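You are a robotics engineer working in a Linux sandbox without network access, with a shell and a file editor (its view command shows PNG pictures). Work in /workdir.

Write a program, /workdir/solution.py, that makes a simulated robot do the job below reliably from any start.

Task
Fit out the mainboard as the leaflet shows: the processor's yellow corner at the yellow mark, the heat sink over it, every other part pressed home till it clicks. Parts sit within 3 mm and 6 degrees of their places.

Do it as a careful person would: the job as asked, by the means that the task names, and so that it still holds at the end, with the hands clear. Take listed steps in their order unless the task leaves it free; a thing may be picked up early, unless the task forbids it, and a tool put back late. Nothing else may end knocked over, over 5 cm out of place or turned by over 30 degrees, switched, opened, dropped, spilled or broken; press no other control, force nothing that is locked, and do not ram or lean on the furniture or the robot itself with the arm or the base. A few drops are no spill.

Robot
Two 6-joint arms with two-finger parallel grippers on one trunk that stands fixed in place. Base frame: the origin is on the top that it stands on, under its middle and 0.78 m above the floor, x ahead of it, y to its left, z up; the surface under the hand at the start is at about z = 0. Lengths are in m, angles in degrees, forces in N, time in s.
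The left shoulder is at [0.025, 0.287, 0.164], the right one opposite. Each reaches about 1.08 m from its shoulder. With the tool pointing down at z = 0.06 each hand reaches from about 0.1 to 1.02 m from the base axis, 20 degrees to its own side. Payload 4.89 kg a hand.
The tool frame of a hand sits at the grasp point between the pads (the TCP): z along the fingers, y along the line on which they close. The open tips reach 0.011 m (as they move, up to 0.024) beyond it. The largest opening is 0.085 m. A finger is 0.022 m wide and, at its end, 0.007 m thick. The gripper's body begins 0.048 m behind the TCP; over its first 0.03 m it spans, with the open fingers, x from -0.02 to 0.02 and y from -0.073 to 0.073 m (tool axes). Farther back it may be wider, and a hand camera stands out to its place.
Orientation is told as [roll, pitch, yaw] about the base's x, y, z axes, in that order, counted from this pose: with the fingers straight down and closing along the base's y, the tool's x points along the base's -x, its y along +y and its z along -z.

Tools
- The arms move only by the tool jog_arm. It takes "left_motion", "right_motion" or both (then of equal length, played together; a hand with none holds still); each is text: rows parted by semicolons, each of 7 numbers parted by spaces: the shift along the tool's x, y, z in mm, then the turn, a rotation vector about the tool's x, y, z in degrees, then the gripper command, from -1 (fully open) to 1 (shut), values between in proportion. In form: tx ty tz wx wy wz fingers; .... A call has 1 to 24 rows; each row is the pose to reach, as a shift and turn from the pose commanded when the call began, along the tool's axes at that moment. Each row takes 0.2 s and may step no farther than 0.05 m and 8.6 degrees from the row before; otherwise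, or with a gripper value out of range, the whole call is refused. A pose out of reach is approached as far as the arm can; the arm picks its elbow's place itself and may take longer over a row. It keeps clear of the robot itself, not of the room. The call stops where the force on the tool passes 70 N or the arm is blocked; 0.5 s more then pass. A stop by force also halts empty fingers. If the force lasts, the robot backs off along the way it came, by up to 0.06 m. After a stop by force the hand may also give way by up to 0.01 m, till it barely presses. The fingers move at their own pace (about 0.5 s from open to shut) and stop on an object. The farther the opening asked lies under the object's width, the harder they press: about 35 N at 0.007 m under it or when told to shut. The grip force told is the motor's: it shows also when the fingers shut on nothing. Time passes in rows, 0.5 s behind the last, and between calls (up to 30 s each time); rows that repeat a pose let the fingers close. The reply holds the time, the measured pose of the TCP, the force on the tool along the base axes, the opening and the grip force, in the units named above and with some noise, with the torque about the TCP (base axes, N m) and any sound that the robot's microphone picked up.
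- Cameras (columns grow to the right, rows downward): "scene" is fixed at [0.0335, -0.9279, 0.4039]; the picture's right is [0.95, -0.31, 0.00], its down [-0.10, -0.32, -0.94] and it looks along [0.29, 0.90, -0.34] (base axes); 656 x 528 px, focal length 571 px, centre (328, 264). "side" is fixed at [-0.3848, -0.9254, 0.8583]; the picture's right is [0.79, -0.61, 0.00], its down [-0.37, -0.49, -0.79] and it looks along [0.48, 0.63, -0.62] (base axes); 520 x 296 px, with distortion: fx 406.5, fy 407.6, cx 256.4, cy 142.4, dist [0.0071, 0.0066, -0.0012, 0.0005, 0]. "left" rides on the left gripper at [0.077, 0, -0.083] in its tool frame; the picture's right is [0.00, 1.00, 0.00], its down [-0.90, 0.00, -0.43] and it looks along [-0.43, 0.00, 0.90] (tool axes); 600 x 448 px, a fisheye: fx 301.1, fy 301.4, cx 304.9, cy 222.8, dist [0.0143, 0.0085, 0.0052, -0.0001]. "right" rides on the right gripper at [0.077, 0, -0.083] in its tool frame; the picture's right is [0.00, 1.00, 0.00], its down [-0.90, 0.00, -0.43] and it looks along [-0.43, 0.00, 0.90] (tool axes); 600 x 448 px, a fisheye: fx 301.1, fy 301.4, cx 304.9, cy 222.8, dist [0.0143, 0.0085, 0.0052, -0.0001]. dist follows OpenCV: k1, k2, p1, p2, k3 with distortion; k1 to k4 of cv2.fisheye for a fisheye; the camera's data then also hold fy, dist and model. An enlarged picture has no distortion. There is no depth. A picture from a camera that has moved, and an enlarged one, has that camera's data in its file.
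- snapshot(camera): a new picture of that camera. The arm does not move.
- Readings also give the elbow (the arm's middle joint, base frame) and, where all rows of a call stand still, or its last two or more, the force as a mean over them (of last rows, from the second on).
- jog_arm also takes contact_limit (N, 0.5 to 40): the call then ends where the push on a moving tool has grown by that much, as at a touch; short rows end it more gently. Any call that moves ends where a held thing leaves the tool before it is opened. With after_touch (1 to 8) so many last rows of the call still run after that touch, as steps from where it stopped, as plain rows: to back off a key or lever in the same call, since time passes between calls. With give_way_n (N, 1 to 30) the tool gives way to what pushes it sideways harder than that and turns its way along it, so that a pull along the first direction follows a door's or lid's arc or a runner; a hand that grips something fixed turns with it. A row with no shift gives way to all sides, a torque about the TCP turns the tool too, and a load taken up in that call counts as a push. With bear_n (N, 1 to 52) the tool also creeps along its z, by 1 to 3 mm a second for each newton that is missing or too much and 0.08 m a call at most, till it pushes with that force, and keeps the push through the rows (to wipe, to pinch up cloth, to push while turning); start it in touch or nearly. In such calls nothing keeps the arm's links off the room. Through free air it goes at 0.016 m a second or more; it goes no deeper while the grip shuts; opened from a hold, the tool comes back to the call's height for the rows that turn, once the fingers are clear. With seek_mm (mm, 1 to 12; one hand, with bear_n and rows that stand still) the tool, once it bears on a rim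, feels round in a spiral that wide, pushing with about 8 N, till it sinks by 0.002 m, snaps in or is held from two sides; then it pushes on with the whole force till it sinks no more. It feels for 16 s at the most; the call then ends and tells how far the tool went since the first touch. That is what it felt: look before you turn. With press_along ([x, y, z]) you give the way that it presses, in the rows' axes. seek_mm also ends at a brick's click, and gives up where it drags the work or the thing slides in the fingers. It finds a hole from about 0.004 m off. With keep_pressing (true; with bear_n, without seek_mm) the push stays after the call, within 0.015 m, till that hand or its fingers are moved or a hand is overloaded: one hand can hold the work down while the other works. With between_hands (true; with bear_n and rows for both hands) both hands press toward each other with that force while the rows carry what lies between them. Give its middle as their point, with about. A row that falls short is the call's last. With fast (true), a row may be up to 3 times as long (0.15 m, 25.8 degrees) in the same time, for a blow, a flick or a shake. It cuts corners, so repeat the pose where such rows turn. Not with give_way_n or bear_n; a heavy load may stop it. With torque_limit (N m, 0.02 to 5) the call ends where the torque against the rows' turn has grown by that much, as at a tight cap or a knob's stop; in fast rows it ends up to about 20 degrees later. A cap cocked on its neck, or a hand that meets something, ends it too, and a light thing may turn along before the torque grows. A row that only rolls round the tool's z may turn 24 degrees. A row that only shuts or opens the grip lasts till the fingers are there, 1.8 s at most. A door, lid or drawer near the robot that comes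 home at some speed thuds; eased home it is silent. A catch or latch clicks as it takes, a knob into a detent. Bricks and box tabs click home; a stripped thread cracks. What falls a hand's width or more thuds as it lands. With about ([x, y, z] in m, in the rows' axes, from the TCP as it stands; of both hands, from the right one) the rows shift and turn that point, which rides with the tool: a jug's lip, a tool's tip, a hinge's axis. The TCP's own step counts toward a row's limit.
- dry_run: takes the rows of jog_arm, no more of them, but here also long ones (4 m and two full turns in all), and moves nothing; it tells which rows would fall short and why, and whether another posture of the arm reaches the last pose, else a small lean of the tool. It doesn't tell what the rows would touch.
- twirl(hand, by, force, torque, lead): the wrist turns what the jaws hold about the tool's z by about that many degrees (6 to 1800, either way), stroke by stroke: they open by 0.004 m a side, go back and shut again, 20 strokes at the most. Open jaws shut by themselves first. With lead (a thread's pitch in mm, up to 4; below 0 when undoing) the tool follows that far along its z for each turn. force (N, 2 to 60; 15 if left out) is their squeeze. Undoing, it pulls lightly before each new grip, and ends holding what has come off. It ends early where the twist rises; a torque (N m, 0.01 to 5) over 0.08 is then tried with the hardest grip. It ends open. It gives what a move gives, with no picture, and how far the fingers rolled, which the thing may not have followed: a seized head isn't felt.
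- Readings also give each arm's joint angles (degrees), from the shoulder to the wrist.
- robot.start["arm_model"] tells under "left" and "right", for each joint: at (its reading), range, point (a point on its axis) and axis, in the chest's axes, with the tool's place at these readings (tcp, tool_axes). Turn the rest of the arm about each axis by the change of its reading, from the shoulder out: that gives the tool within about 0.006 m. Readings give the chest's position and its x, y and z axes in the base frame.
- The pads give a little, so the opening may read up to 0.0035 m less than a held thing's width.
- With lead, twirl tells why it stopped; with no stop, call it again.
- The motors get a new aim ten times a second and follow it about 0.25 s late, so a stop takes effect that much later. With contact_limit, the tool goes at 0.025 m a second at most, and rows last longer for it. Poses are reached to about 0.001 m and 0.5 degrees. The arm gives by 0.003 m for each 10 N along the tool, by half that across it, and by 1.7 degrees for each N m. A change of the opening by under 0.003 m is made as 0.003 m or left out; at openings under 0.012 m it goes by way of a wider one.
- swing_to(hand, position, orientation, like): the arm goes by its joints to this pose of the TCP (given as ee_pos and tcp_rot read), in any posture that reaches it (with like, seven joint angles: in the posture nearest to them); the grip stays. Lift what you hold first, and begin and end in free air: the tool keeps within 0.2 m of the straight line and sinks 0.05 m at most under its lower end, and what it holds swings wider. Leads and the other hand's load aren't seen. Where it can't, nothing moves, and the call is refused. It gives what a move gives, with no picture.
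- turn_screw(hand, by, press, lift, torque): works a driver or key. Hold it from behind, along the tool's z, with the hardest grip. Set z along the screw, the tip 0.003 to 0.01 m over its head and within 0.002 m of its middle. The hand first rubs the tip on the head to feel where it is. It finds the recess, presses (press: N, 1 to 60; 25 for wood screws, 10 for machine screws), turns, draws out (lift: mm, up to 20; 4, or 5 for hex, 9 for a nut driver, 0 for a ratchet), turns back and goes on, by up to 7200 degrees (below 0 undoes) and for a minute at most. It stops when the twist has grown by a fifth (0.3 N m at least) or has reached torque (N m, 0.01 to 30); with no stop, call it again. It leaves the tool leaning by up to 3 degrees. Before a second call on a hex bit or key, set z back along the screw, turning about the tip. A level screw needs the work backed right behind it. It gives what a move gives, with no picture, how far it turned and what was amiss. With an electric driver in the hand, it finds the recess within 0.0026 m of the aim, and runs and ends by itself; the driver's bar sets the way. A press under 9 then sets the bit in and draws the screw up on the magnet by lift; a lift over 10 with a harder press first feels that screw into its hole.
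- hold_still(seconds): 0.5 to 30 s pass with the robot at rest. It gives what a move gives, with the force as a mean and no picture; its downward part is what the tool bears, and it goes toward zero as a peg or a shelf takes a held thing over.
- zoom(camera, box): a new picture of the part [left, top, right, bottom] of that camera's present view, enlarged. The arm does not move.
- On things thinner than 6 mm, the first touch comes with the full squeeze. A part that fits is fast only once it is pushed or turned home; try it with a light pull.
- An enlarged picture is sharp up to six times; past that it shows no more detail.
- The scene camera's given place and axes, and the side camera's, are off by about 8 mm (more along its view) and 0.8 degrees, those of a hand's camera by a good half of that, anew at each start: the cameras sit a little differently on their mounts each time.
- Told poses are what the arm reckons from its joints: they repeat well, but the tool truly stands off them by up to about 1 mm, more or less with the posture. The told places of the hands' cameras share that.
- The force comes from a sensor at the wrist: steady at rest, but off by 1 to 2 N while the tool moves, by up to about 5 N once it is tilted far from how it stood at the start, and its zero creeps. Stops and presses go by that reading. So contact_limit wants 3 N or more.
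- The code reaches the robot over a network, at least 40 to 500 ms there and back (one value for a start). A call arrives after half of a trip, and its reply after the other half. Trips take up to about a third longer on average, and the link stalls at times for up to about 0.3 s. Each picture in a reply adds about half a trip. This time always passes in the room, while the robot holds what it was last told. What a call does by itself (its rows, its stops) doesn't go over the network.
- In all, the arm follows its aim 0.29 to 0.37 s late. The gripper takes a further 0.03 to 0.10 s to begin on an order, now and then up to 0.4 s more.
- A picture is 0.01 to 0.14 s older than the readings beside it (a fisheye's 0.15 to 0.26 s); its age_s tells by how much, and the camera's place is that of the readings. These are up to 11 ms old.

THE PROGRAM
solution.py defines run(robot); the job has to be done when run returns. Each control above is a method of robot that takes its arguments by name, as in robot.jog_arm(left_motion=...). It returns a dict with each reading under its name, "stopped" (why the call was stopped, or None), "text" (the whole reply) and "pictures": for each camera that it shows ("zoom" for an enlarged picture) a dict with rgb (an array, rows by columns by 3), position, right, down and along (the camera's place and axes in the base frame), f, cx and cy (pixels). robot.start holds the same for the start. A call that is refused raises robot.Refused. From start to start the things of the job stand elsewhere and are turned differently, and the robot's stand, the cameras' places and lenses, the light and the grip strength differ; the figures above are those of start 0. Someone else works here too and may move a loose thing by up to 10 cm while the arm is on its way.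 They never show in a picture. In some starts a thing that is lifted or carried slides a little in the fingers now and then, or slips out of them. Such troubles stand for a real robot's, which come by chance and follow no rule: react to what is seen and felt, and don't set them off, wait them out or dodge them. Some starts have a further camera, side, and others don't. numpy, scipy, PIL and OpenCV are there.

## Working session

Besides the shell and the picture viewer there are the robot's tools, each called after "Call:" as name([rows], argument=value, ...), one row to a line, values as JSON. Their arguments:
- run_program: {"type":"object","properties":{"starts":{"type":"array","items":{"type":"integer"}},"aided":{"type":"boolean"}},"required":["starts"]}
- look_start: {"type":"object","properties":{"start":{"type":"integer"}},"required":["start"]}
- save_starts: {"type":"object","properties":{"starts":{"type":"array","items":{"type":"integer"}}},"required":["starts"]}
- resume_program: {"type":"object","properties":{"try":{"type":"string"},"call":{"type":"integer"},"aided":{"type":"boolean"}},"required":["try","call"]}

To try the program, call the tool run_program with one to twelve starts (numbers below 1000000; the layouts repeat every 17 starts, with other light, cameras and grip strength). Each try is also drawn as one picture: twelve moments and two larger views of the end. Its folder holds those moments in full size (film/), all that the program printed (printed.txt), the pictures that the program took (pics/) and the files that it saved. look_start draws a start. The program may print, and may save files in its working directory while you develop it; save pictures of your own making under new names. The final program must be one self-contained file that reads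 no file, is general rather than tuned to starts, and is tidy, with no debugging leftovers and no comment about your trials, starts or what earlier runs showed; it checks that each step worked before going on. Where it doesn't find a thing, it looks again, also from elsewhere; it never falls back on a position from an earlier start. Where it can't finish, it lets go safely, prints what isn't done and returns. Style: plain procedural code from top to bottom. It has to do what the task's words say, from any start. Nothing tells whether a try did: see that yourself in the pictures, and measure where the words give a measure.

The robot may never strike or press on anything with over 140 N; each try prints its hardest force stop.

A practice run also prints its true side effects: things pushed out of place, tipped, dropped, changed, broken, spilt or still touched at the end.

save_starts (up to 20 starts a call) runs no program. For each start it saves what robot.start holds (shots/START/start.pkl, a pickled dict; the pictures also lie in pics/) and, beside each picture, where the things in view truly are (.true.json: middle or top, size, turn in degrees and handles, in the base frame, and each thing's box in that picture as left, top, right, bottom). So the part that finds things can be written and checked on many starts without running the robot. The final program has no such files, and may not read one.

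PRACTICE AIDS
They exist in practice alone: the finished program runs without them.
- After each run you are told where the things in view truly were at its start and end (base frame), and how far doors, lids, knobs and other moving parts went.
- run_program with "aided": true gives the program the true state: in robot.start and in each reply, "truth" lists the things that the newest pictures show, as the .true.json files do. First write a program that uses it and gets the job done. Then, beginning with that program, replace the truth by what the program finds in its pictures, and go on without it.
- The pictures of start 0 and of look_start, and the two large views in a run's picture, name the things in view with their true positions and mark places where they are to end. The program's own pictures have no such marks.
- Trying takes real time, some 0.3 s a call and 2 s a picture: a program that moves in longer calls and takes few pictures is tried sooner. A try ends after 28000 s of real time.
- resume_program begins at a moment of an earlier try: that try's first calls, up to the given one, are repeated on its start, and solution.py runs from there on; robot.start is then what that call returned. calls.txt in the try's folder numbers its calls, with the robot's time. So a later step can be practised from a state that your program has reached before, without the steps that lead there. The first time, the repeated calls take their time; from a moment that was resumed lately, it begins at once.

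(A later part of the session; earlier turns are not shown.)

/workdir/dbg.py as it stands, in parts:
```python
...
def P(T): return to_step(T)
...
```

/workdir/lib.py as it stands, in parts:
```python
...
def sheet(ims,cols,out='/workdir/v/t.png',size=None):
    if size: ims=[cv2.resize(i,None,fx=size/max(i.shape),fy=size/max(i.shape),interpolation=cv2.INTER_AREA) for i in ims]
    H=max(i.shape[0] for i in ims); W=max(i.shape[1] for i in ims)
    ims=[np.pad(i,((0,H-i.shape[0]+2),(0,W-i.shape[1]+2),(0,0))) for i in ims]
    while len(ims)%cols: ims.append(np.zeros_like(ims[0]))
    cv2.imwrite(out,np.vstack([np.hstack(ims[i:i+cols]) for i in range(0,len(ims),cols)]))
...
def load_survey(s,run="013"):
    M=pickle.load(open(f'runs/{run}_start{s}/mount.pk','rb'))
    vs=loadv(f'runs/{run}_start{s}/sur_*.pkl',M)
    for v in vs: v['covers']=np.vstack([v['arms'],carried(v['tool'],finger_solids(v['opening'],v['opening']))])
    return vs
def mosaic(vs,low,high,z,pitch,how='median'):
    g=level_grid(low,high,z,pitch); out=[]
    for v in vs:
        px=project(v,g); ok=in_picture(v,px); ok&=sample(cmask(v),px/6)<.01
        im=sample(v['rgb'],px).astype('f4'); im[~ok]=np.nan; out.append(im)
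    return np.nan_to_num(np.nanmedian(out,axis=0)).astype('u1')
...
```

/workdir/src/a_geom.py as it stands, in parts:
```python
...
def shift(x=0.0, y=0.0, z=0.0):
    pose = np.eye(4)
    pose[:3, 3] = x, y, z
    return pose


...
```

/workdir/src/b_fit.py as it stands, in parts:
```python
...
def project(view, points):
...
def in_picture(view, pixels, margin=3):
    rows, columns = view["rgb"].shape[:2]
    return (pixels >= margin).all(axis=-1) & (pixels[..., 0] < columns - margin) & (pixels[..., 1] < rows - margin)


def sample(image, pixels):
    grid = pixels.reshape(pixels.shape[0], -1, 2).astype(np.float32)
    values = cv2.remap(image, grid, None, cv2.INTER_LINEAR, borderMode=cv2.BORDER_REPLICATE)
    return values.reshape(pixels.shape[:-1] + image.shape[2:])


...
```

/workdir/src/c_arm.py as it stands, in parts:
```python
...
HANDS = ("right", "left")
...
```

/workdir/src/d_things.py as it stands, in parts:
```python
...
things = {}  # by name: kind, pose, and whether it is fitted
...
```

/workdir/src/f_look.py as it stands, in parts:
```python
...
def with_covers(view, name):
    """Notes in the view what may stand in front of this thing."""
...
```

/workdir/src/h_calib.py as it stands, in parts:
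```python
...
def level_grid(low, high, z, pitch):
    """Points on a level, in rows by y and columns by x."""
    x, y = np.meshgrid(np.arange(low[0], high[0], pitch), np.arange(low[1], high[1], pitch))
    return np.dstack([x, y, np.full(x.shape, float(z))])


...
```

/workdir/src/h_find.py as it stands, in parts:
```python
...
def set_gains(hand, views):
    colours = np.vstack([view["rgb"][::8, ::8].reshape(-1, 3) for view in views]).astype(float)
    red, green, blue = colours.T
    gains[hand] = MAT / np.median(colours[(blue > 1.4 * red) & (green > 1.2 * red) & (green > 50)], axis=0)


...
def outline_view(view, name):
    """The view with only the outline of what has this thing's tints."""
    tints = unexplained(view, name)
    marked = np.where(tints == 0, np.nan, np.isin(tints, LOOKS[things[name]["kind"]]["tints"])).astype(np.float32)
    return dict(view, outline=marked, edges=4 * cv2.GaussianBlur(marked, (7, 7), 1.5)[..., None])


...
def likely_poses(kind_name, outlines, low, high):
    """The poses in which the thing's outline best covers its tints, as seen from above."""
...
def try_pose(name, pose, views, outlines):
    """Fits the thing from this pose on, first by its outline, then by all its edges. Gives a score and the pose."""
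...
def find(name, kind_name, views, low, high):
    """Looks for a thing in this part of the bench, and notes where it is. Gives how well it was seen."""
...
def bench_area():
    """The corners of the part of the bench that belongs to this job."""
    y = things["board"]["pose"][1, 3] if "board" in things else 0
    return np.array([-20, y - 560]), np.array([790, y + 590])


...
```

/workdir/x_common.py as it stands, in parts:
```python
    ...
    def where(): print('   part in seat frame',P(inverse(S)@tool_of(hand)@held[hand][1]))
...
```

```bash
cd /workdir && cat src/h_calib.py src/h_find.py src/i_handle.py
```

```text
# ---------------------------------------------------------------- finding out how the hands' cameras sit


def level_grid(low, high, z, pitch):
    """Points on a level, in rows by y and columns by x."""
    x, y = np.meshgrid(np.arange(low[0], high[0], pitch), np.arange(low[1], high[1], pitch))
    return np.dstack([x, y, np.full(x.shape, float(z))])


def features(view, grid):
    """Marked spots in the picture as it would be from straight above: places on the grid, descriptions, pixels."""
    pixels = project(view, grid).astype(np.float32)
    grey = cv2.cvtColor(sample(view["rgb"], pixels), cv2.COLOR_RGB2GRAY)
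    sift = cv2.SIFT_create(3000, contrastThreshold=0.02)
    spots = {spot.pt: cv2.KeyPoint(*spot.pt, spot.size, 0, spot.response, spot.octave)
             for spot in sift.detect(grey, in_picture(view, pixels, 8).astype(np.uint8))}
    spots, descriptions = sift.compute(grey, list(spots.values()))
    places = np.array([spot.pt for spot in spots]).reshape(-1, 2) - 0.25
    return places, descriptions, sample(pixels, places)


def feature_tracks(views, centre):
    """Rows of a spot's number, a view's number and the pixel, for spots of the first view that others show too."""
    grid = level_grid(centre - 100, centre + 100, centre[2], 0.22)
    (places, descriptions, pixels), *others = [features(view, grid) for view in views]
    rows = [[n, 0, *pixel] for n, pixel in enumerate(pixels)]
    for number, other in enumerate(others, 1):
        for best, second in cv2.BFMatcher().knnMatch(descriptions, other[1], k=2):
            if best.distance < 0.7 * second.distance and np.linalg.norm(places[best.queryIdx] - other[0][best.trainIdx]) < 120:
                rows.append([best.queryIdx, number, *other[2][best.trainIdx]])
    rows = np.array(rows)
    spot = rows[:, 0].astype(int)
    return rows[np.bincount(spot)[spot] >= 4]


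def ray_misses(guess, tools, seen_in, ways, spot, weight):
    """By how much the rays to each spot miss their common point.

    The guess holds how the camera sits, and how far the tool stood off its reading at each view.
    """
    poses, offsets = tools @ CAMERA @ from_step(guess[:6]), guess[6:].reshape(-1, 3)
    eyes, ways = (poses[:, :3, 3] + offsets)[seen_in, :, None], poses[seen_in, :3, :3] @ ways[:, :, None]
    across = (np.eye(3) - ways * ways.transpose(0, 2, 1)) * np.sqrt(weight)[:, None, None]
    normal, side = np.zeros((spot.max() + 1, 3, 3)), np.zeros((spot.max() + 1, 3, 1))
    np.add.at(normal, spot, across @ across)
    np.add.at(side, spot, across @ across @ eyes)
    points = np.linalg.solve(normal + 1e-12 * np.eye(3), side)
    return np.r_[(across @ (points[spot] - eyes)).ravel(), 0.3 * offsets.ravel()]


def fit_mount(views, centre):
    """How the camera sits, from views of the board; None where they don't agree."""
    rows = feature_tracks(views, centre)
    if len(rows) < 150:
        return None
    spot, seen_in = np.unique(rows[:, 0], return_inverse=True)[1], rows[:, 1].astype(int)
    ways = np.array([rays(dict(views[n], pose=np.eye(4)), pixel) for n, pixel in zip(seen_in, rows[:, 2:])])
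    tools, guess, weight = np.array([view["tool"] for view in views]), np.zeros(6 + 3 * len(views)), np.ones(len(rows))
    for tolerance in (3, 1, 0.5, 0.3, 0.3):
        fit = least_squares(ray_misses, guess, args=(tools, seen_in, ways, spot, weight), max_nfev=6)
        guess, miss = fit.x, np.linalg.norm(fit.fun.reshape(-1, 3)[:len(rows)], axis=1) / np.sqrt(weight)
        weight = 1 / (1 + (miss / tolerance) ** 2) ** 2
    DEBUG("mount", guess[:6], len(rows), np.median(miss), np.abs(guess[6:]).max())
    return CAMERA @ from_step(guess[:6]) if np.median(miss) < 0.25 else None


PAD_OUTLINE = [(side * x + 0.1, tip_ahead(WIDEST) + z) for side in (-1, 1)
               for x, z in ((11, -37), (11, -3.5), (9, -0.5), (7, 0.5))]
OPEN_PADS = make_shape([np.array([[x, side * y, z] for x, z in PAD_OUTLINE for y in (42.5, 49)]) for side in (-1, 1)], 0.7)


def tied_to_fingers(camera, views):
    """Shifts the camera so that the open fingers are where these pictures show them."""
    seen = [dict(view, pose=camera, covers=[]) for view in views]
    pose, score = fit_edges(OPEN_PADS, np.eye(4), seen, (2, 2, 2, 0, 0, 0), (3, 2, 1.2, 0.7, 0.5))
    DEBUG("fingers", pose[:3, 3], score)
    return inverse(pose) @ camera if score > 0.4 else camera


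# From where the board is looked at: the point aimed at, counted from its middle, the distance, slant and azimuth.
BOARD_VIEWS = [(0, 0, 290, 5, 180), (-70, 60, 220, 25, 140), (50, 70, 185, 25, 100), (0, 0, 210, 35, 70),
               (40, -40, 280, 5, 40), (-20, 0, 180, 10, 110), (0, 0, 180, 25, 180), (-50, -50, 300, 30, 160),
               (-60, -70, 200, 40, 220), (60, -60, 240, 20, 260), (-30, 40, 180, 10, 300), (0, 0, 260, 25, 325)]


def calibrate(hand, centre, wide_views):
    """Finds out how this hand's camera sits. Tells whether that worked."""
    side, views = 1 if hand == "right" else -1, []
    for x, y, distance, slant, azimuth in BOARD_VIEWS:
        if travel(hand, aimed_at(centre + [x, side * y, 0], distance, slant, side * azimuth)) is None:
            views.append(zoom(hand, ball(centre, 90 if views else 105)))
            DEBUG("save", f"cal_{hand}{len(views):02d}", views[-1])
    camera = fit_mount(views, centre) if len(views) > 4 else None
    if camera is not None:
        mount[hand] = tied_to_fingers(camera, wide_views)
    return camera is not None


# Over which points the right hand looks at the bench; the left one looks at their mirror images.
STATIONS = [(640, -480), (640, -310), (490, -100), (490, -290), (490, -480), (340, -480), (340, -290), (340, -100),
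            (170, -100), (180, -280), (200, -480)]


def survey(hand):
    """Pictures of this hand's half of the bench, from above."""
    views, opening_asked[hand] = [], WIDEST
    for x, y in STATIONS:
        centre = apply(MIRROR[hand], [x, y, 0])
        patch = level_grid(centre - 130, centre + 131, 10, 65).reshape(-1, 3)
        tool = viewpoint(hand, patch, 390, slants=(0, 15, 30))
        if tool is not None and travel(hand, tool) is None:
            views.append(zoom(hand, ball(centre, 200)))
    return views


# ---------------------------------------------------------------- finding things

MAT = np.array([92.0, 130, 166])
PALETTE = [("mat", MAT), ("mat", (45, 68, 92)), ("black", (35, 37, 41)), ("black", (55, 57, 60)), ("grey", (96, 101, 107)),
           ("pale", (145, 152, 156)), ("pale", (195, 212, 226)), ("cream", (180, 178, 158)), ("orange", (225, 118, 42)),
           ("orange", (130, 65, 22)), ("yellow", (200, 165, 60)), ("yellow", (70, 54, 16)), ("blue", (18, 42, 90)),
           ("blue", (55, 95, 165)), ("blue", (65, 82, 165)), ("red", (150, 62, 58)), ("red", (66, 40, 42)),
           ("green", (40, 94, 64)), ("green", (88, 123, 99))]
TINTS = ["unseen", *dict(PALETTE)]
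UPRIGHT, ON_SIDE, ON_END, UPSIDE_DOWN = np.eye(4), turn(EY, 90), turn(EX, 90), turn(EY, 180)


def look(tints, body, attitudes=(UPRIGHT,), more="", least=0.3):
    """How a thing stands out: the tints and the shape of its outline, how it may lie, and its other tints."""
    shape = make_shape(body, max(1.2, np.ptp(np.vstack(body), axis=0).max() / 30))
    return dict(tints=[TINTS.index(tint) for tint in tints.split()], shape=shape, attitudes=attitudes, least=least,
                all_tints=[TINTS.index(tint) for tint in (tints + " " + more).split()])


def pieces_of(kind_name, count):
    return KINDS[kind_name]["shape"]["pieces"][:count]


# In the order in which they are looked for: what has been found no longer misleads the search for the rest.
LOOKS = {
    "board": look("cream green blue black pale grey", [box(-162, 92, -138, 154, 0, 8), box(-150, 80, -114, 130, 8, 12)],
                  more="yellow"),
    "leaflet": look("cream pale grey green", pieces_of("leaflet", 2), more="black blue red orange yellow"),
    "round heat sink": look("pale black orange grey cream", [block(0, 0, 96, 96, 0, 3), block(0, 0, 56, 56, 27, 32)], more="yellow"),
    "blue card": look("blue", pieces_of("blue card", 2)[1:], (ON_SIDE, inverse(ON_SIDE)), "pale"),
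    "yellow card": look("yellow", pieces_of("yellow card", 2), (ON_SIDE, inverse(ON_SIDE)), "pale cream"),
    "tray": look("grey", pieces_of("tray", 1)),
    "rack": look("pale grey red black", pieces_of("rack", 1)),
    "holder": look("pale grey", pieces_of("holder", 1)),
    "memory stick": look("red pale", [block(0, 0, 133, 5.2, 9, 35.6)], (ON_END, inverse(ON_END)), "black green"),
    "fan": look("black grey blue pale", pieces_of("fan", 1)),
    "processor": look("pale green yellow", pieces_of("processor", 2), more="black"),
    "chipset heat sink": look("yellow", [block(0, 0, 34, 34, 0, 18)], (UPRIGHT, ON_SIDE, ON_END, UPSIDE_DOWN), "black"),
    "regulator heat sink": look("blue", [block(0, 0, 14, 42, 0, 24)], (UPRIGHT, ON_SIDE, ON_END, UPSIDE_DOWN), "black"),
    "push pin": look("orange", [cone(7, 7, 10, 24, sides=12), cone(5.5, 5.5, 0, 10, sides=12)], (ON_SIDE, UPSIDE_DOWN), "pale"),
    "coin cell": look("pale", [cone(10, 10, 0, 3.2, sides=12)], more="black"),
    "beeper": look("black", [cone(7, 7, 0, 12, sides=12), cone(2.4, 2.4, -5.5, 0, sides=8)], (ON_SIDE, UPSIDE_DOWN)),
}
FIXTURES = ("board", "tray", "rack", "holder")
gains = dict(left=np.ones(3), right=np.ones(3))  # by hand: what brings the mat to its usual colour
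PITCH = 2.0


def set_gains(hand, views):
    colours = np.vstack([view["rgb"][::8, ::8].reshape(-1, 3) for view in views]).astype(float)
    red, green, blue = colours.T
    gains[hand] = MAT / np.median(colours[(blue > 1.4 * red) & (green > 1.2 * red) & (green > 50)], axis=0)


def hue_space(rgb):
    red, green, blue = np.moveaxis(np.log(np.asarray(rgb, np.float32) + 15), -1, 0)
    return np.stack([red - green, blue - green, 0.33 * green], axis=-1)


def tints_of(view):
    """The tint of each pixel; none where the robot hides the bench."""
    if "tints" not in view:
        hues = hue_space(cv2.GaussianBlur(view["rgb"], (0, 0), 0.8) * gains[view["hand"]])
        nearest = cKDTree(hue_space([rgb for _, rgb in PALETTE])).query(hues)[1]
        view["tints"] = np.array([TINTS.index(tint) for tint, _ in PALETTE], np.uint8)[nearest]
        size, eye = view["tints"].shape[::-1], view["pose"][:3, 3]
        ways = rays(view, level_grid((4, 4), size, 0, 8)[..., :2])
        own = np.vstack([view["arms"], FOOT, carried(view["tool"], finger_solids(view["opening"], view["opening"]))])
        blocked = behind(own, eye + ways.reshape(-1, 3) * eye[2] / np.maximum(-ways.reshape(-1, 3)[:, 2:], 0.2), eye)
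        view["tints"][cv2.resize(blocked.reshape(ways.shape[:2]).astype(np.float32), size) > 0.1] = 0
    return view["tints"]


def unexplained(view, name):
    """The view's tints without those of the other known things. A thing's bright tints are on its last piece."""
    tints = tints_of(view).copy()
    for other, thing in things.items():
        seen = LOOKS[thing["kind"]]
        for piece in seen["shape"]["pieces"] if other != name and not in_hand(other) else []:
            corners = apply(thing["pose"], piece)
            corners = corners[apply(inverse(view["pose"]), corners)[:, 2] > 20]
            if len(corners) > 2:
                area, outline = np.zeros(tints.shape, np.uint8), cv2.convexHull(project(view, corners).astype(np.int32))
                cv2.polylines(cv2.fillConvexPoly(area, outline, 1), [outline], True, 1, 4)
                own = [n for n in seen["all_tints"] if n < TINTS.index("orange") or piece is seen["shape"]["pieces"][-1]]
                under = tints[area > 0]
                tints[area > 0] = np.where(np.isin(under, own), TINTS.index("mat") * (thing["kind"] in FIXTURES), under)
    return tints


def outline_view(view, name):
    """The view with only the outline of what has this thing's tints."""
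    tints = unexplained(view, name)
    marked = np.where(tints == 0, np.nan, np.isin(tints, LOOKS[things[name]["kind"]]["tints"])).astype(np.float32)
    return dict(view, outline=marked, edges=4 * cv2.GaussianBlur(marked, (7, 7), 1.5)[..., None])


def resting(form, attitude):
    """The pose in which a shape lies on the bench in this attitude, with its middle over the origin."""
    corners = apply(attitude, form["corners"])
    low, high = corners.min(axis=0), corners.max(axis=0)
    return shift(*-(low + high)[:2] / 2, -low[2]) @ attitude


def likely_poses(kind_name, outlines, low, high):
    """The poses in which the thing's outline best covers its tints, as seen from above."""
    grid = level_grid(low, high, 10, PITCH)
    seen = []
    for view in outlines:
        pixels = project(view, grid)
        seen.append(np.where(in_picture(view, pixels), sample(view["outline"], pixels), np.nan))
    plan = (np.nansum(2 * np.array(seen) - 1, axis=0) / (np.isfinite(seen).sum(axis=0) + 0.3)).astype(np.float32)
    form, radius = LOOKS[kind_name]["shape"], KINDS[kind_name]["radius"]
    half, rim = int(radius / PITCH) + 8, 2 * int(np.clip(radius / 10, 2, 6)) + 1
    found = []
    for attitude in LOOKS[kind_name]["attitudes"]:
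        for yaw in np.arange(0, 360, 30 if radius < 28 else 15 if radius < 60 else 7.5):
            pose = turn(EZ, yaw) @ resting(form, attitude)
            inside = np.zeros((2 * half + 1, 2 * half + 1), np.float32)
            corners = (apply(pose, form["corners"])[:, :2] / PITCH + half) * 16
            cv2.fillConvexPoly(inside, cv2.convexHull(corners.astype(np.int32)), 1, shift=4)
            around = cv2.dilate(inside, np.ones((rim, rim))) - inside
            response = cv2.filter2D(plan, -1, inside / inside.sum() - around / around.sum(), borderType=cv2.BORDER_CONSTANT)
            best = np.unravel_index(np.argmax(response), response.shape)
            found.append((response[best], shift(*grid[best][:2]) @ pose))
    found.sort(key=lambda entry: -entry[0])
    return [pose for value, pose in found[:16] if value > max(0.25, 0.8 * found[0][0])]


def raised(kind_name, pose):
    """The pose lifted till the thing is no longer inside a fixture."""
    below = np.vstack([ROOM[:1]] + [solids_of(name) for name in FIXTURES if name in things and name != kind_name])
    while kind_name not in (*FIXTURES, "leaflet") and gap(carried(pose, KINDS[kind_name]["solids"]), below, 1) < -1.5:
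        pose = shift(z=1.5) @ pose
    return pose


def best_views(views, centre, count=5):
    """The views that show this point from nearest by."""
    views = [view for view in views if in_picture(view, project(view, centre), 15)]
    return sorted(views, key=lambda view: np.linalg.norm(view["pose"][:3, 3] - centre))[:count]


def try_pose(name, pose, views, outlines):
    """Fits the thing from this pose on, first by its outline, then by all its edges. Gives a score and the pose."""
    kind_name = things[name]["kind"]
    size = max(1.0, KINDS[kind_name]["radius"] / 45)
    centre = apply(pose, KINDS[kind_name]["middle"])
    count = 5 if size < 2 else 10
    views, outlines = best_views(views, centre, count), best_views(outlines, centre, count)
    if not views:
        return 0.0, pose
    free = np.array([1, 1, 0, 0, 0, 1] if kind_name in (*FIXTURES, "leaflet") else [1, 1, 1, 1, 1, 1])
    pose, covered = fit_edges(LOOKS[kind_name]["shape"], pose, outlines, free * [4, 4, 2, 5, 5, 10],
                              (6 * size, 4 * size, 3 * size, 2 * size, 2), shift(*centre))
    grain = max(0.5, 1.2 * np.linalg.norm(views[-1]["pose"][:3, 3] - centre) / views[-1]["f"])
    pose, score = fit_edges(KINDS[kind_name]["shape"], pose, views, free * [1, 1, 1, 2, 2, 2], (1.5 * size, 1.2, grain), shift(*centre))
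    return score + 0.5 * covered, pose


def find(name, kind_name, views, low, high):
    """Looks for a thing in this part of the bench, and notes where it is. Gives how well it was seen."""
    before = things.get(name)
    things[name] = dict(kind=kind_name, pose=shift(z=-1000))
    views = [with_covers(view, name) for view in views]
    outlines = [outline_view(view, name) for view in views]
    poses = [raised(kind_name, pose) for pose in likely_poses(kind_name, outlines, low, high)]
    fixture, places = HANDLING.get(kind_name, {}).get("stands", (None, []))
    if fixture in things:
        taken = [middle_of(other) for other in things if things[other]["kind"] == kind_name]
        poses += [pose for pose in things[fixture]["pose"] @ np.array(places)
                  if np.linalg.norm(apply(pose, KINDS[kind_name]["middle"]) - taken, axis=1).min() > 8]
    tried = [try_pose(name, pose, views, outlines) for pose in poses]
    score, things[name]["pose"] = max(tried + [(0.0, np.eye(4))], key=lambda entry: entry[0])
    DEBUG("find", name, tried)
    if score < LOOKS[kind_name]["least"]:
        del things[name]
        things.update({name: before} if before else {})
    return score


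def bench_area():
    """The corners of the part of the bench that belongs to this job."""
    y = things["board"]["pose"][1, 3] if "board" in things else 0
    return np.array([-20, y - 560]), np.array([790, y + 590])


COUNTS = {kind_name: max(1, [step[0] for step in JOB].count(kind_name)) for kind_name in LOOKS}
NAMES = {kind_name + f" {n + 1}" * (count > 1): kind_name for kind_name, count in COUNTS.items() for n in range(count)}


# ---------------------------------------------------------------- handling one part


def widest_opening(tool, width, around, spares=(14, 10, 7, 4.5)):
    """How far the fingers can open round a part without coming nearer to other things than need be."""
    rooms = [gap(carried(tool, finger_solids(width, min(WIDEST, width + spare))), around, 2.5) for spare in spares]
    return min(WIDEST, width + next(spare for spare, room in zip(spares, rooms) if room > rooms[-1] - 0.1))


def back_off(hand, distance=45.0):
    return slide(hand, aim_of(hand) @ shift(z=-distance), 15)


def take(name, hand, grasp):
    """Picks a part up. Gives what went wrong, or None."""
    tool = things[name]["pose"] @ grasp["pose"]
    opening_asked[hand] = widest_opening(tool, grasp["width"], standing_about([name]))
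    trouble = travel(hand, tool @ shift(z=-45))
    if trouble:
        return trouble
    view = zoom(hand, ball(middle_of(name), 1.15 * KINDS[things[name]["kind"]]["radius"] + 4))
    pose, score = fit_thing(name, [view], (0.7, 0.7, 0.4, 0.5, 0.5, 1), axes=shift(*middle_of(name)))
    DEBUG("pre", name, view, pose, score)
    if score < 0.25:
        return "not where it was"
    things[name]["pose"] = pose
    tool = pose @ grasp["pose"]
    if slide(hand, tool, 15, contact_limit=7):
        if to_step(inverse(tool) @ tool_of(hand))[2] < -2.5:
            back_off(hand)
            return "something in the way"
        slide(hand, shift(z=0.7) @ aim_of(hand))
    DEBUG("down", hand)
    set_fingers(hand, 0)
    DEBUG("shut", hand)
    if not -3 < opening_of(hand) - grasp["width"] < 2 or opening_of(hand) < 0.6:
        set_fingers(hand, widest_opening(tool, grasp["width"], standing_about([name])))
        back_off(hand)
        return "missed"
    off = to_step(inverse(tool_of(hand)) @ tool)
    held[hand] = name, from_step(off * [1, 0, 1, 0, 1, 0]) @ inverse(grasp["pose"])
    slide(hand, shift(z=25) @ aim_of(hand), 8)
    DEBUG("lifted", hand)
    return None


def see_in_hand(hand):
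    """Brings what is known of the held part's place in the fingers up to date. Gives how well it was seen."""
    name, tool = held[hand][0], tool_of(hand)
    things[name]["pose"] = tool @ held[hand][1]
    view = zoom(hand, ball(middle_of(name), 1.1 * KINDS[things[name]["kind"]]["radius"] + 3))
    pose, score = fit_thing(name, [view], (0.5, 0.15, 0.5, 0.5, 1.5, 0.5), axes=tool @ shift(z=15))
    DEBUG("hand", name, view, pose, score)
    things[name]["pose"] = pose
    held[hand] = name, inverse(tool) @ pose
    return score


def see_fixture(hand, fixture, spot):
    view = zoom(hand, ball(spot, 65))
    pose, score = fit_thing(fixture, [view], (1, 1, 0.4, 0.1, 0.1, 0.3), axes=shift(*spot))
    DEBUG("seat", fixture, view, pose, score)
    return pose if score > 0.3 else things[fixture]["pose"]


def press(hand, force):
    """Pushes straight down. Tells whether it clicked."""
    jog(hand, [aim_of(hand)] * 4, bear_n=force, press_along=[float(n) for n in -tool_of(hand)[2, :3]])
    DEBUG("press", hand)
    return "heard:" in now["reply"]["text"]


def let_go(hand):
    name, tool = held[hand][0], tool_of(hand)
    things[name]["pose"] = tool @ held[hand][1]
    held[hand] = None
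    set_fingers(hand, widest_opening(tool, opening_of(hand), standing_about([name]), (10, 7, 4.5)))
    DEBUG("open", hand)
    back_off(hand)
    DEBUG("away", hand)


def put(hand, fixture, place, clicks):
    """Sets the held part down at its place on a fixture, or on the bench. Gives what went wrong, or None."""
    name = held[hand][0]
    entry = HANDLING[things[name]["kind"]]["entry"]
    seat = things[fixture]["pose"] @ place if fixture else place
    trouble = travel(hand, shift(z=entry + 12) @ seat @ inverse(held[hand][1]))
    if trouble:
        return trouble
    see_in_hand(hand)
    if fixture:
        seat = see_fixture(hand, fixture, seat[:3, 3]) @ place
    tool = seat @ inverse(held[hand][1])
    slide(hand, shift(z=entry + 4) @ tool)
    slide(hand, shift(z=-1.5) @ tool, 3, contact_limit=5)
    DEBUG("touch", hand, seat)
    if clicks:
        press(hand, 30)
        DEBUG("pressed", hand, seat)
    let_go(hand)
    return None
```

```bash
cd /workdir && cat lib.py t8.py dbg.py e5.py par.sh mk.sh show.sh; cat mock.py; cat e4.py
```

```text
import glob,os,sys,json
for f in sorted(glob.glob('/workdir/src/*.py')): exec(compile(open(f).read(),f,'exec'))
exec(open('/workdir/dbg.py').read())
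def DEBUG(*a):
    if VERB: print(*a)
VERB=True
def loadv(pat,M=None):
    vs=[]
    for f in sorted(glob.glob(pat)):
        v=pickle.load(open(f,'rb')); v['file']=f; v['told']=v['tool']@CAMERA
        if M is not None: v['pose']=v['tool']@M[v['hand']]
        vs.append(v)
    return vs
def sheet(ims,cols,out='/workdir/v/t.png',size=None):
    if size: ims=[cv2.resize(i,None,fx=size/max(i.shape),fy=size/max(i.shape),interpolation=cv2.INTER_AREA) for i in ims]
    H=max(i.shape[0] for i in ims); W=max(i.shape[1] for i in ims)
    ims=[np.pad(i,((0,H-i.shape[0]+2),(0,W-i.shape[1]+2),(0,0))) for i in ims]
    while len(ims)%cols: ims.append(np.zeros_like(ims[0]))
    cv2.imwrite(out,np.vstack([np.hstack(ims[i:i+cols]) for i in range(0,len(ims),cols)]))
def fit_params(gen,par,views,reaches=(2,1.5,1,.7,.5,.4),spacing=0.7,pervw=0.0):
    """gen(**par)-> list of pieces in the base frame"""
    names=list(par); x=np.array([par[k] for k in names],float); x0=x.copy(); I=np.eye(4)
    for reach in reaches:
        sh=make_shape(gen(**dict(zip(names,x))),spacing); seen=[]
        for k,v in enumerate(views):
            ch=visible_edges(sh,I,v)
            if len(ch)>3: seen.append((ch,*match_edges(sh,I,v,ch,reach),np.tile(v['pose'][:3,3],(len(ch),1))))
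        ch,N,cl,E=(np.concatenate(c) for c in zip(*seen))
        def res(x):
            V=np.vstack(gen(**dict(zip(names,x)))); e=sh['ends'][ch]; P=V[e[:,0]]+sh['share'][ch]*(V[e[:,1]]-V[e[:,0]])
            return np.r_[np.sum(N*(P-E),1)*np.sqrt(cl),(x-x0)*0.03]
        x=least_squares(res,x,loss='cauchy',f_scale=0.25*reach,max_nfev=8,bounds=(x0-50,x0+50)).x
    r=res(x)[:len(ch)]
    print({k:round(float(v),2) for k,v in zip(names,x)},'score %.2f'%np.mean(cl*np.exp(-(r/.35)**2)))
    return make_shape(gen(**dict(zip(names,x))),1.0)
def placed(pieces,x,y,z=0,yaw=0,T=None):
    M=shift(x,y,z)@turn(EZ,yaw)@(np.eye(4) if T is None else T); return [apply(M,p) for p in pieces]
def load_survey(s,run="013"):
    M=pickle.load(open(f'runs/{run}_start{s}/mount.pk','rb'))
    vs=loadv(f'runs/{run}_start{s}/sur_*.pkl',M)
    for v in vs: v['covers']=np.vstack([v['arms'],carried(v['tool'],finger_solids(v['opening'],v['opening']))])
    return vs
def mosaic(vs,low,high,z,pitch,how='median'):
    g=level_grid(low,high,z,pitch); out=[]
    for v in vs:
        px=project(v,g); ok=in_picture(v,px); ok&=sample(cmask(v),px/6)<.01
        im=sample(v['rgb'],px).astype('f4'); im[~ok]=np.nan; out.append(im)
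    return np.nan_to_num(np.nanmedian(out,axis=0)).astype('u1')
def cmask(v):
    px=level_grid((0,0),(600,600),0,6)[...,:2].reshape(-1,2); eye=v['pose'][:3,3]; r=rays(v,px); r=r*(eye[2]/np.maximum(-r[:,2:],.2))
    return behind(v['covers'],eye+r,eye).reshape(100,100).astype('f4')
def truth(s):
    out=[]
    for f in glob.glob(f'/workdir/shots/{s%17}/pics/*.true.json'):
        for t in json.load(open(f))['things']:
            if not any(t['name']==u['name'] and np.linalg.norm(np.subtract(t['centre'],u['centre']))<.004 for u in out): out.append(t)
    return out
exec(open('lib.py').read())
import warnings; warnings.simplefilter('ignore')
def DEBUG(tag,*a):
    if tag=='find': LAST[:]=sorted([round(t[0],2) for t in a[1]],reverse=True)
LAST=[]
TN={'red memory stick':'memory stick','processor fan':'fan','video adapter':'blue card','network adapter':'yellow card'}
def draw(vs,s):
    m=mosaic(vs,(0,-620),(780,600),8,1.0); m=np.ascontiguousarray(m[:,:,::-1])
    top=dict(pose=frame([390,-10,1e5],EX,-EZ),f=1e5,centre=np.array([400,400.]),rgb=np.zeros((800,800,3)),covers=[])
    for n,t in things.items():
        sh=KINDS[t['kind']]['shape']; p=apply(t['pose'],sh['points'])
        if t['kind']=='leaflet': p=p[p[:,2]<5]
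        for q in p[::2]: cv2.circle(m,(int(q[0]*16),int((q[1]+620)*16)),6,(255,0,255),-1,cv2.LINE_AA,4)
    cv2.imwrite(f'v/find{s}.png',m[::-1])
for s in map(int,sys.argv[1:]):
    vs=load_survey(s); things.clear(); t0=time.time(); T=truth(s); out=[]
    for h in HANDS: set_gains(h,[v for v in vs if v['hand']==h])
    for name,k in NAMES.items():
        t=time.time(); sc=find(name,k,vs,*bench_area()); e=''
        if name in things:
            c=middle_of(name); d=[np.linalg.norm(np.array(u['centre'])*1000-c) for u in T if TN.get(u['name'],u['name'])==k]
            e='/%.0f'%min(d) if d else ''
            if d and min(d)>3: e+='!!'
        else: e='/NONE!!'
        out.append(f"{name.replace('heat sink','').replace('memory ','').replace('push ','')[:7]} {sc:.2f}{e}")
    print(s,'%.0fs'%(time.time()-t0),'; '.join(out)); pickle.dump(things,open(f'runs/013_start{s}/things.pk','wb')); draw(load_survey(s),s)

# ==== DEV ONLY
import pickle,time,re
np.set_printoptions(suppress=True,precision=2,linewidth=200)
def overlay(view,items,scale=1,gain=1.3):
    im=(255*(view['rgb'][:,:,::-1]/255.)**(1/gain)).astype('u1'); im=cv2.resize(im,None,fx=scale,fy=scale,interpolation=cv2.INTER_CUBIC)
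    for it in items:
        shape,pose=it[:2]; col=it[2] if len(it)>2 else (255,0,255)
        for u in project(view,apply(pose,shape['points'][visible_edges(shape,pose,view)])):
            u=(u+.5)*scale-.5; cv2.circle(im,(int(u[0]*16),int(u[1]*16)),12,col,-1,cv2.LINE_AA,4)
    return im
def keep(tag,view,items=()):
    pickle.dump({k:v for k,v in view.items() if k!='edges'},open(tag+'.pkl','wb')); cv2.imwrite(tag+'.png',overlay(view,items))
def P(T): return to_step(T)
def show(tag,hand,full=False):
    r=now['reply']
    print(f"[{r['clock']:.1f}] {tag}: pos",tool_of(hand)[:3,3],'rot',np.array(r[hand+'_tcp_rot']),'F',np.array(r[hand+'_wrist_force']),'w %.2f g %.1f'%(opening_of(hand),r[hand+'_gripper_force']),'stopped',r.get('stopped'))
    if full: print('   TEXT:',' | '.join(l for l in r['text'].split('\n') if not re.match(r'(left_|right_|chest|clock)',l)))
COUNT=[0]; PLAIN=('mount','fingers','note')
def save(tag,v): pickle.dump({k:x for k,x in v.items() if k not in('edges','tints')},open(tag+'.pkl','wb'))
def DEBUG(tag,*a):
    r=now['reply']
    if tag=='save': save(*a)
    elif tag in PLAIN: print(f"[{r['clock']:.0f}]",tag,*[round(float(x),2) if isinstance(x,float) else x for x in a])
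    elif len(a)==4:
        name,view,pose,score=a; COUNT[0]+=1; f=f"{COUNT[0]:03d}_{tag}_{name.replace(' ','_')}"
        print(f"[{r['clock']:.0f}] {f}: moved",P(shift(*-middle_of(name))@pose@inverse(things[name]['pose'])@shift(*middle_of(name))),'score %.2f'%score)
        view['name']=name; view['kind']=things[name]['kind']; view['prior']=things[name]['pose']; view['fitted']=pose
        keep(f,view,[(KINDS[things[name]['kind']]['shape'],pose)])
    else:
        hand=a[0]; heard=[l for l in r['text'].split('\n') if l.startswith('heard')]
        print(f"[{r["clock"]:.0f}] {tag}: pos",tool_of(hand)[:3,3].round(1),'F',np.array(r[hand+'_wrist_force']),'w %.1f'%opening_of(hand),*heard,re.sub(r"stopped in row|the force on the tool|; the commanded.*| hand|as was asked","",r.get("stopped") or ""), P(inverse(a[1])@tool_of(hand)@held[hand][1]) if len(a)>1 else "")
def run(robot):
    now.update(robot=robot,reply=robot.start)
    for hand in HANDS:
        vs=survey(hand); print(hand,len(vs),now['reply']['clock'])
        for k,v in enumerate(vs): save(f'sur_{hand}{k:02d}',v)
        print(calibrate(hand,np.array([355.,0,12]),vs))
        if hand=='right':
            for k,(az,sl) in enumerate(((0,30),(90,35),(180,30),(270,35))):
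                c=np.array([335.,-285,10])
                if travel(hand,aimed_at(c,230,sl,az)) is None: save(f'tray{k}',zoom(hand,ball(c,130)))
    pickle.dump(mount,open('mount.pk','wb'))
#!/bin/bash
# par.sh script starts...
f=$1; shift; printf '%s\n' "$@" | OMP_NUM_THREADS=1 OPENBLAS_NUM_THREADS=1 xargs -P2 -n1 python3 $f
#!/bin/bash
# mk.sh extra...  -> solution.py
cd /workdir; cat src/*.py "$@" > solution.py; python3 -m py_compile solution.py
#!/bin/bash
d=$(ls -d /workdir/runs/* | tail -1); [ -n "$1" ] && d=$(ls -d /workdir/runs/$1*); echo $d; cut -c1-230 $d/printed.txt
# kinematic stand-in for the robot (dev only)
class Mock:
    def __init__(s,start):
        s.start=start; s.r=dict(start); s.r['stopped']=None; s.r['text']=''; s.rows=0; s.calls=0; s.pics=0
    def jog_arm(s,**kw):
        s.calls+=1; r=dict(s.r)
        for h in HANDS:
            if h+'_motion' in kw:
                rows=[np.array(x.split(),float) for x in kw[h+'_motion'].split(';')]; prev=np.zeros(7)
                for x in rows:
                    d=to_step(inverse(from_step(prev[:6]))@from_step(x[:6])); assert np.linalg.norm(d[:3])<=50 and np.linalg.norm(d[3:])<=8.6,d; prev=x
                s.rows+=len(rows); T=tool_of(h)@from_step(rows[-1][:6]); r['clock']+=.2*len(rows)+.8
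                r[h+'_ee_pos']=T[:3,3]/1000; r[h+'_tcp_rot']=Rotation.from_matrix((T@DOWN)[:3,:3]).as_euler('xyz',degrees=True)
                q=joints_for(h,T)
                if q is not None: r[h+'_joint angles']=np.insert(q,2,0)
                r[h+'_width']=.085*(1-rows[-1][6])/2
        s.r=r; return r
def why(hand,tool,around):
    q=joints_for(hand,tool)
    if q is None: return 'IK'
    links, body = arm_at(hand, q)[1], carried(tool, HAND_BODY)
    return q.round(0),np.round([gap(body, around) - 5, gap(links[2:], around) - 12, gap(body, links[3:5]) - 5,gap(np.vstack([body, links[4:]]), links[:2]) - 10],1)
def xmove(name,fixture,places,limit,clicks):
    t=time.time()
    pl=plan_move(name,[things[fixture]['pose']@p if fixture else p for p in places],limit)
    if pl is None: print('NO PLAN',name,'%.1fs'%(time.time()-t)); return False
    hand,g,spin,n=pl; things[name]['pose']=things[name]['pose']@spin
    print('== PLAN',name,hand,g['way'],'cost %.2f'%g['cost'],g['pose'][:3,3],'to',fixture,P(places[n]),'%.1fs'%(time.time()-t))
    tr=take(name,hand,g)
    if tr: print('TROUBLE',tr); return False
    tr=put(hand,fixture,places[n],clicks)
    if tr: print('TROUBLE',tr); return False
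    return True
def xlook(name,hand,slack=(2,2,1,3,3,3),reaches=(3,2,1.2,.7,.5)):
    vs=look_round(hand,outline_of(name),name)
    p,sc=fit_thing(name,vs,slack,reaches,axes=shift(*middle_of(name)))
    for v in vs: DEBUG('look',name,v,p,sc)
    things[name]['pose']=p
def xfit(name,job,hand):
    kind,fixture,place=JOB[job]; places=[place@t for t in HANDLING[kind]['turns']]
    xlook(name,hand)
    if not xmove(name,fixture,places,22,HANDLING[kind]['clicks']):
        if held['left'] or held['right']: return
        f,pl=free_stands(name)
        ok=xmove(name,f,pl,72,False)
        if not ok and not(held['left'] or held['right']):
            att=things[name]['pose'].copy(); att[:3,3]=0
            if xmove(name,None,resting_poses(name,[att]),62,False):
                xlook(name,now['hand']); ok=xmove(name,f,pl,72,False)
        if ok:
            xlook(name,now['hand'])
            if 'card' in name:
                T=things[name]['pose']; h=now['hand']
                for k,(az,sl) in enumerate(((180,55),(150,45),(210,45))):
                    side=T[:3,:3]@turn(EZ,az)[:3,:3]; tw=side@turn(EY,sl)[:3,2]; tool=frame(middle_of(name)+230*tw,-side[:,1],-tw)@inverse(CAMERA)
                    opening_asked[h]=85
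                    if travel(h,tool) is None: v=with_covers(zoom(h,ball(middle_of(name),95)),name); DEBUG('side',name,v,T,0)
            xmove(name,fixture,places,22,True)
    xlook(name,now['hand']); print('   RESULT',name,P(inverse(things[fixture]['pose']@place)@things[name]['pose']))
def run(robot):
    setup1(robot)
    xfit('blue card',16,'left'); xfit('yellow card',17,'right')
    xfit('reg',1,'right'); xfit('beeper',4,'right'); xfit('round heat sink',10,'right'); xfit('pin',11,'right')
```

```bash
cd /workdir && ls v | head -50; ls runs; cat grid.py; cat > t9.py <<'E'
exec(open('lib.py').read())
import warnings; warnings.simplefilter('ignore')
ims=[]
for s in map(int,sys.argv[1:]):
    vs=load_survey(s)
    m=mosaic(vs,(380,-400),(820,400),0,2.0)
    ims.append(np.ascontiguousarray(m[::-1,:,::-1]))
sheet(ims,6)
E
python3 t9.py 0 1 2 3 4 5 6 7 8 9 10 11
```

```text
find1.png
find2.png
find8.png
find9.png
m0.png
m1.png
m2.png
m3.png
m4.png
m5.png
s.png
sc0.png
sc10.png
sc11.png
sc12.png
sc13.png
sc14.png
sc15.png
sc2.png
sc3.png
sc4.png
sc5.png
sc6.png
sc7.png
sc8.png
sc9.png
t.png
t2.png
t3.png
002_start1
003_start1
004_start1
005_start1
006_start1
007_start1
008_start1
009_start1
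010_start1
011_start1
012_start0
012_start1
012_start2
012_start3
013_start0
013_start1
013_start10
013_start11
013_start2
013_start3
013_start4
013_start5
013_start6
013_start7
013_start8
013_start9
import cv2,numpy as np,sys
# usage: grid.py out cols size [flip] files...
out,cols,size=sys.argv[1],int(sys.argv[2]),int(sys.argv[3]); fs=sys.argv[4:]; flip=False
if fs[0]=='flip': flip=True; fs=fs[1:]
ims=[]
for f in fs:
    im=cv2.imread(f)
    if flip: im=np.ascontiguousarray(im[::-1,::-1])
    s=size/max(im.shape[:2]); im=cv2.resize(im,None,fx=s,fy=s,interpolation=cv2.INTER_AREA if s<1 else cv2.INTER_CUBIC)
    cv2.putText(im,f.split('/')[-1][:-4],(3,14),0,0.5,(0,255,255),1)
    ims.append(im)
H=max(i.shape[0] for i in ims); W=max(i.shape[1] for i in ims)
ims=[np.pad(i,((0,H-i.shape[0]),(0,W-i.shape[1]),(0,0))) for i in ims]
while len(ims)%cols: ims.append(np.zeros_like(ims[0]))
cv2.imwrite(out,np.vstack([np.hstack(ims[i:i+cols]) for i in range(0,len(ims),cols)]))
```

View /workdir/v/t.png

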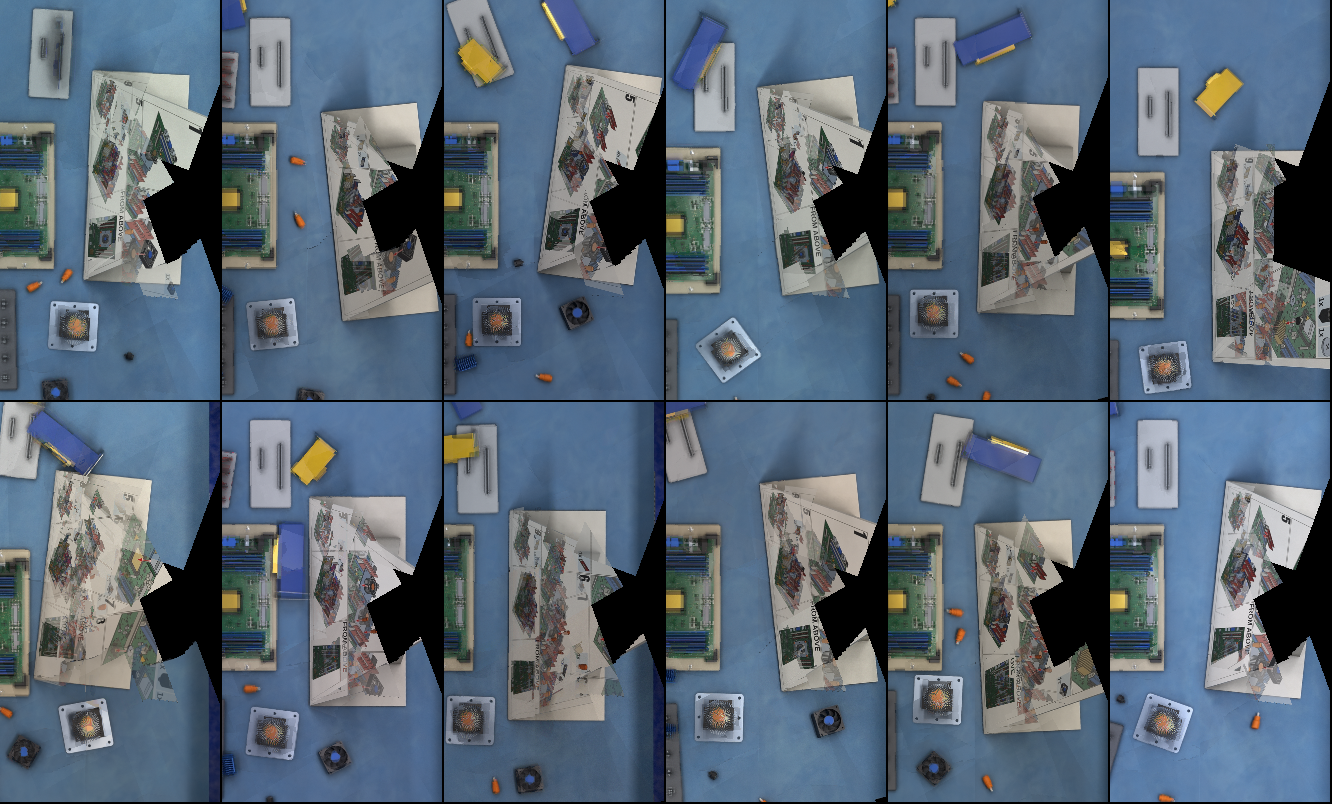

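```bash
cd /workdir && cat > t9.py <<'E'
exec(open('lib.py').read())
import warnings; warnings.simplefilter('ignore')
VERB=False
ims=[]
for s in map(int,sys.argv[1:]):
    vs=load_survey(s); things.clear()
    for h in HANDS: set_gains(h,[v for v in vs if v['hand']==h])
    print(s,find('board','board',vs,*bench_area()),P(things['board']['pose']))
    name='leaflet'; things[name]=dict(kind=name,pose=shift(z=-1000))
    views=[with_covers(v,name) for v in vs]; outl=[outline_view(v,name) for v in views]
    low,high=bench_area(); grid=level_grid(low,high,10,PITCH); seen=[]
    for view in outl:
        pixels = project(view, grid)
        seen.append(np.where(in_picture(view, pixels), sample(view["outline"], pixels), np.nan))
    plan = (np.nansum(2 * np.array(seen) - 1, axis=0) / (np.isfinite(seen).sum(axis=0) + 0.3)).astype(np.float32)
    ims.append(np.dstack([(plan[::-1]*127+127).astype('u1')]*3))
    ps=likely_poses(name,outl,low,high)
    for p in ps[:4]: sc,q=try_pose(name,p,views,outl); print('  ',P(p),'->',P(q),round(sc,2))
sheet(ims,4,size=450)
E
python3 t9.py 1 2 6 8
```

```text
1 0.7238287184757151 [395.19  -0.11   0.     0.     0.    -0.05]
   [592.82 -34.64   0.66   0.     0.     7.5 ] -> [592.82 -34.64   0.66   0.     0.     7.5 ] 0.0
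   [ 783.18   -9.58    0.66   -0.     -0.   -172.5 ] -> [ 783.18   -9.58    0.66   -0.     -0.   -172.5 ] 0.0
   [580.   -24.11   0.66   0.     0.     0.  ] -> [580.   -24.11   0.66   0.     0.     0.  ] 0.0
   [772.   -24.11   0.66   0.     0.   180.  ] -> [772.   -24.11   0.66   0.     0.   180.  ] 0.0
2 0.753767938830167 [394.88   0.17   0.     0.     0.    -0.03]
   [590.82  56.7    0.66   0.     0.    -7.5 ] -> [590.82  56.7    0.66   0.     0.    -7.5 ] 0.0
   [781.18  31.64   0.66   0.     0.   172.5 ] -> [781.18  31.64   0.66   0.     0.   172.5 ] 0.0
   [571.27  73.02   0.66   0.     0.   -15.  ] -> [571.27  73.02   0.66   0.     0.   -15.  ] 0.0
   [756.73  23.33   0.66   0.     0.   165.  ] -> [756.73  23.33   0.66   0.     0.   165.  ] 0.0
6 0.7080594289267236 [345.11 -50.32   0.    -0.    -0.    -0.  ]
   [466.82  56.22   0.66   0.     0.    -7.5 ] -> [468.22  53.27   0.66  -0.     0.    -6.08] 1.16
   [657.18  31.15   0.66   0.     0.   172.5 ] -> [658.32  25.07   0.66  -0.    -0.   173.92] 0.71
8 0.6136622110515007 [345.45  -0.44   0.    -0.     0.     0.06]
   [506.   -30.44   0.66   0.     0.     0.  ] -> [506.   -30.44   0.66   0.     0.     0.  ] 0.0
   [698.   -30.44   0.66   0.     0.   180.  ] -> [698.   -30.44   0.66   0.     0.   180.  ] 0.0
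```

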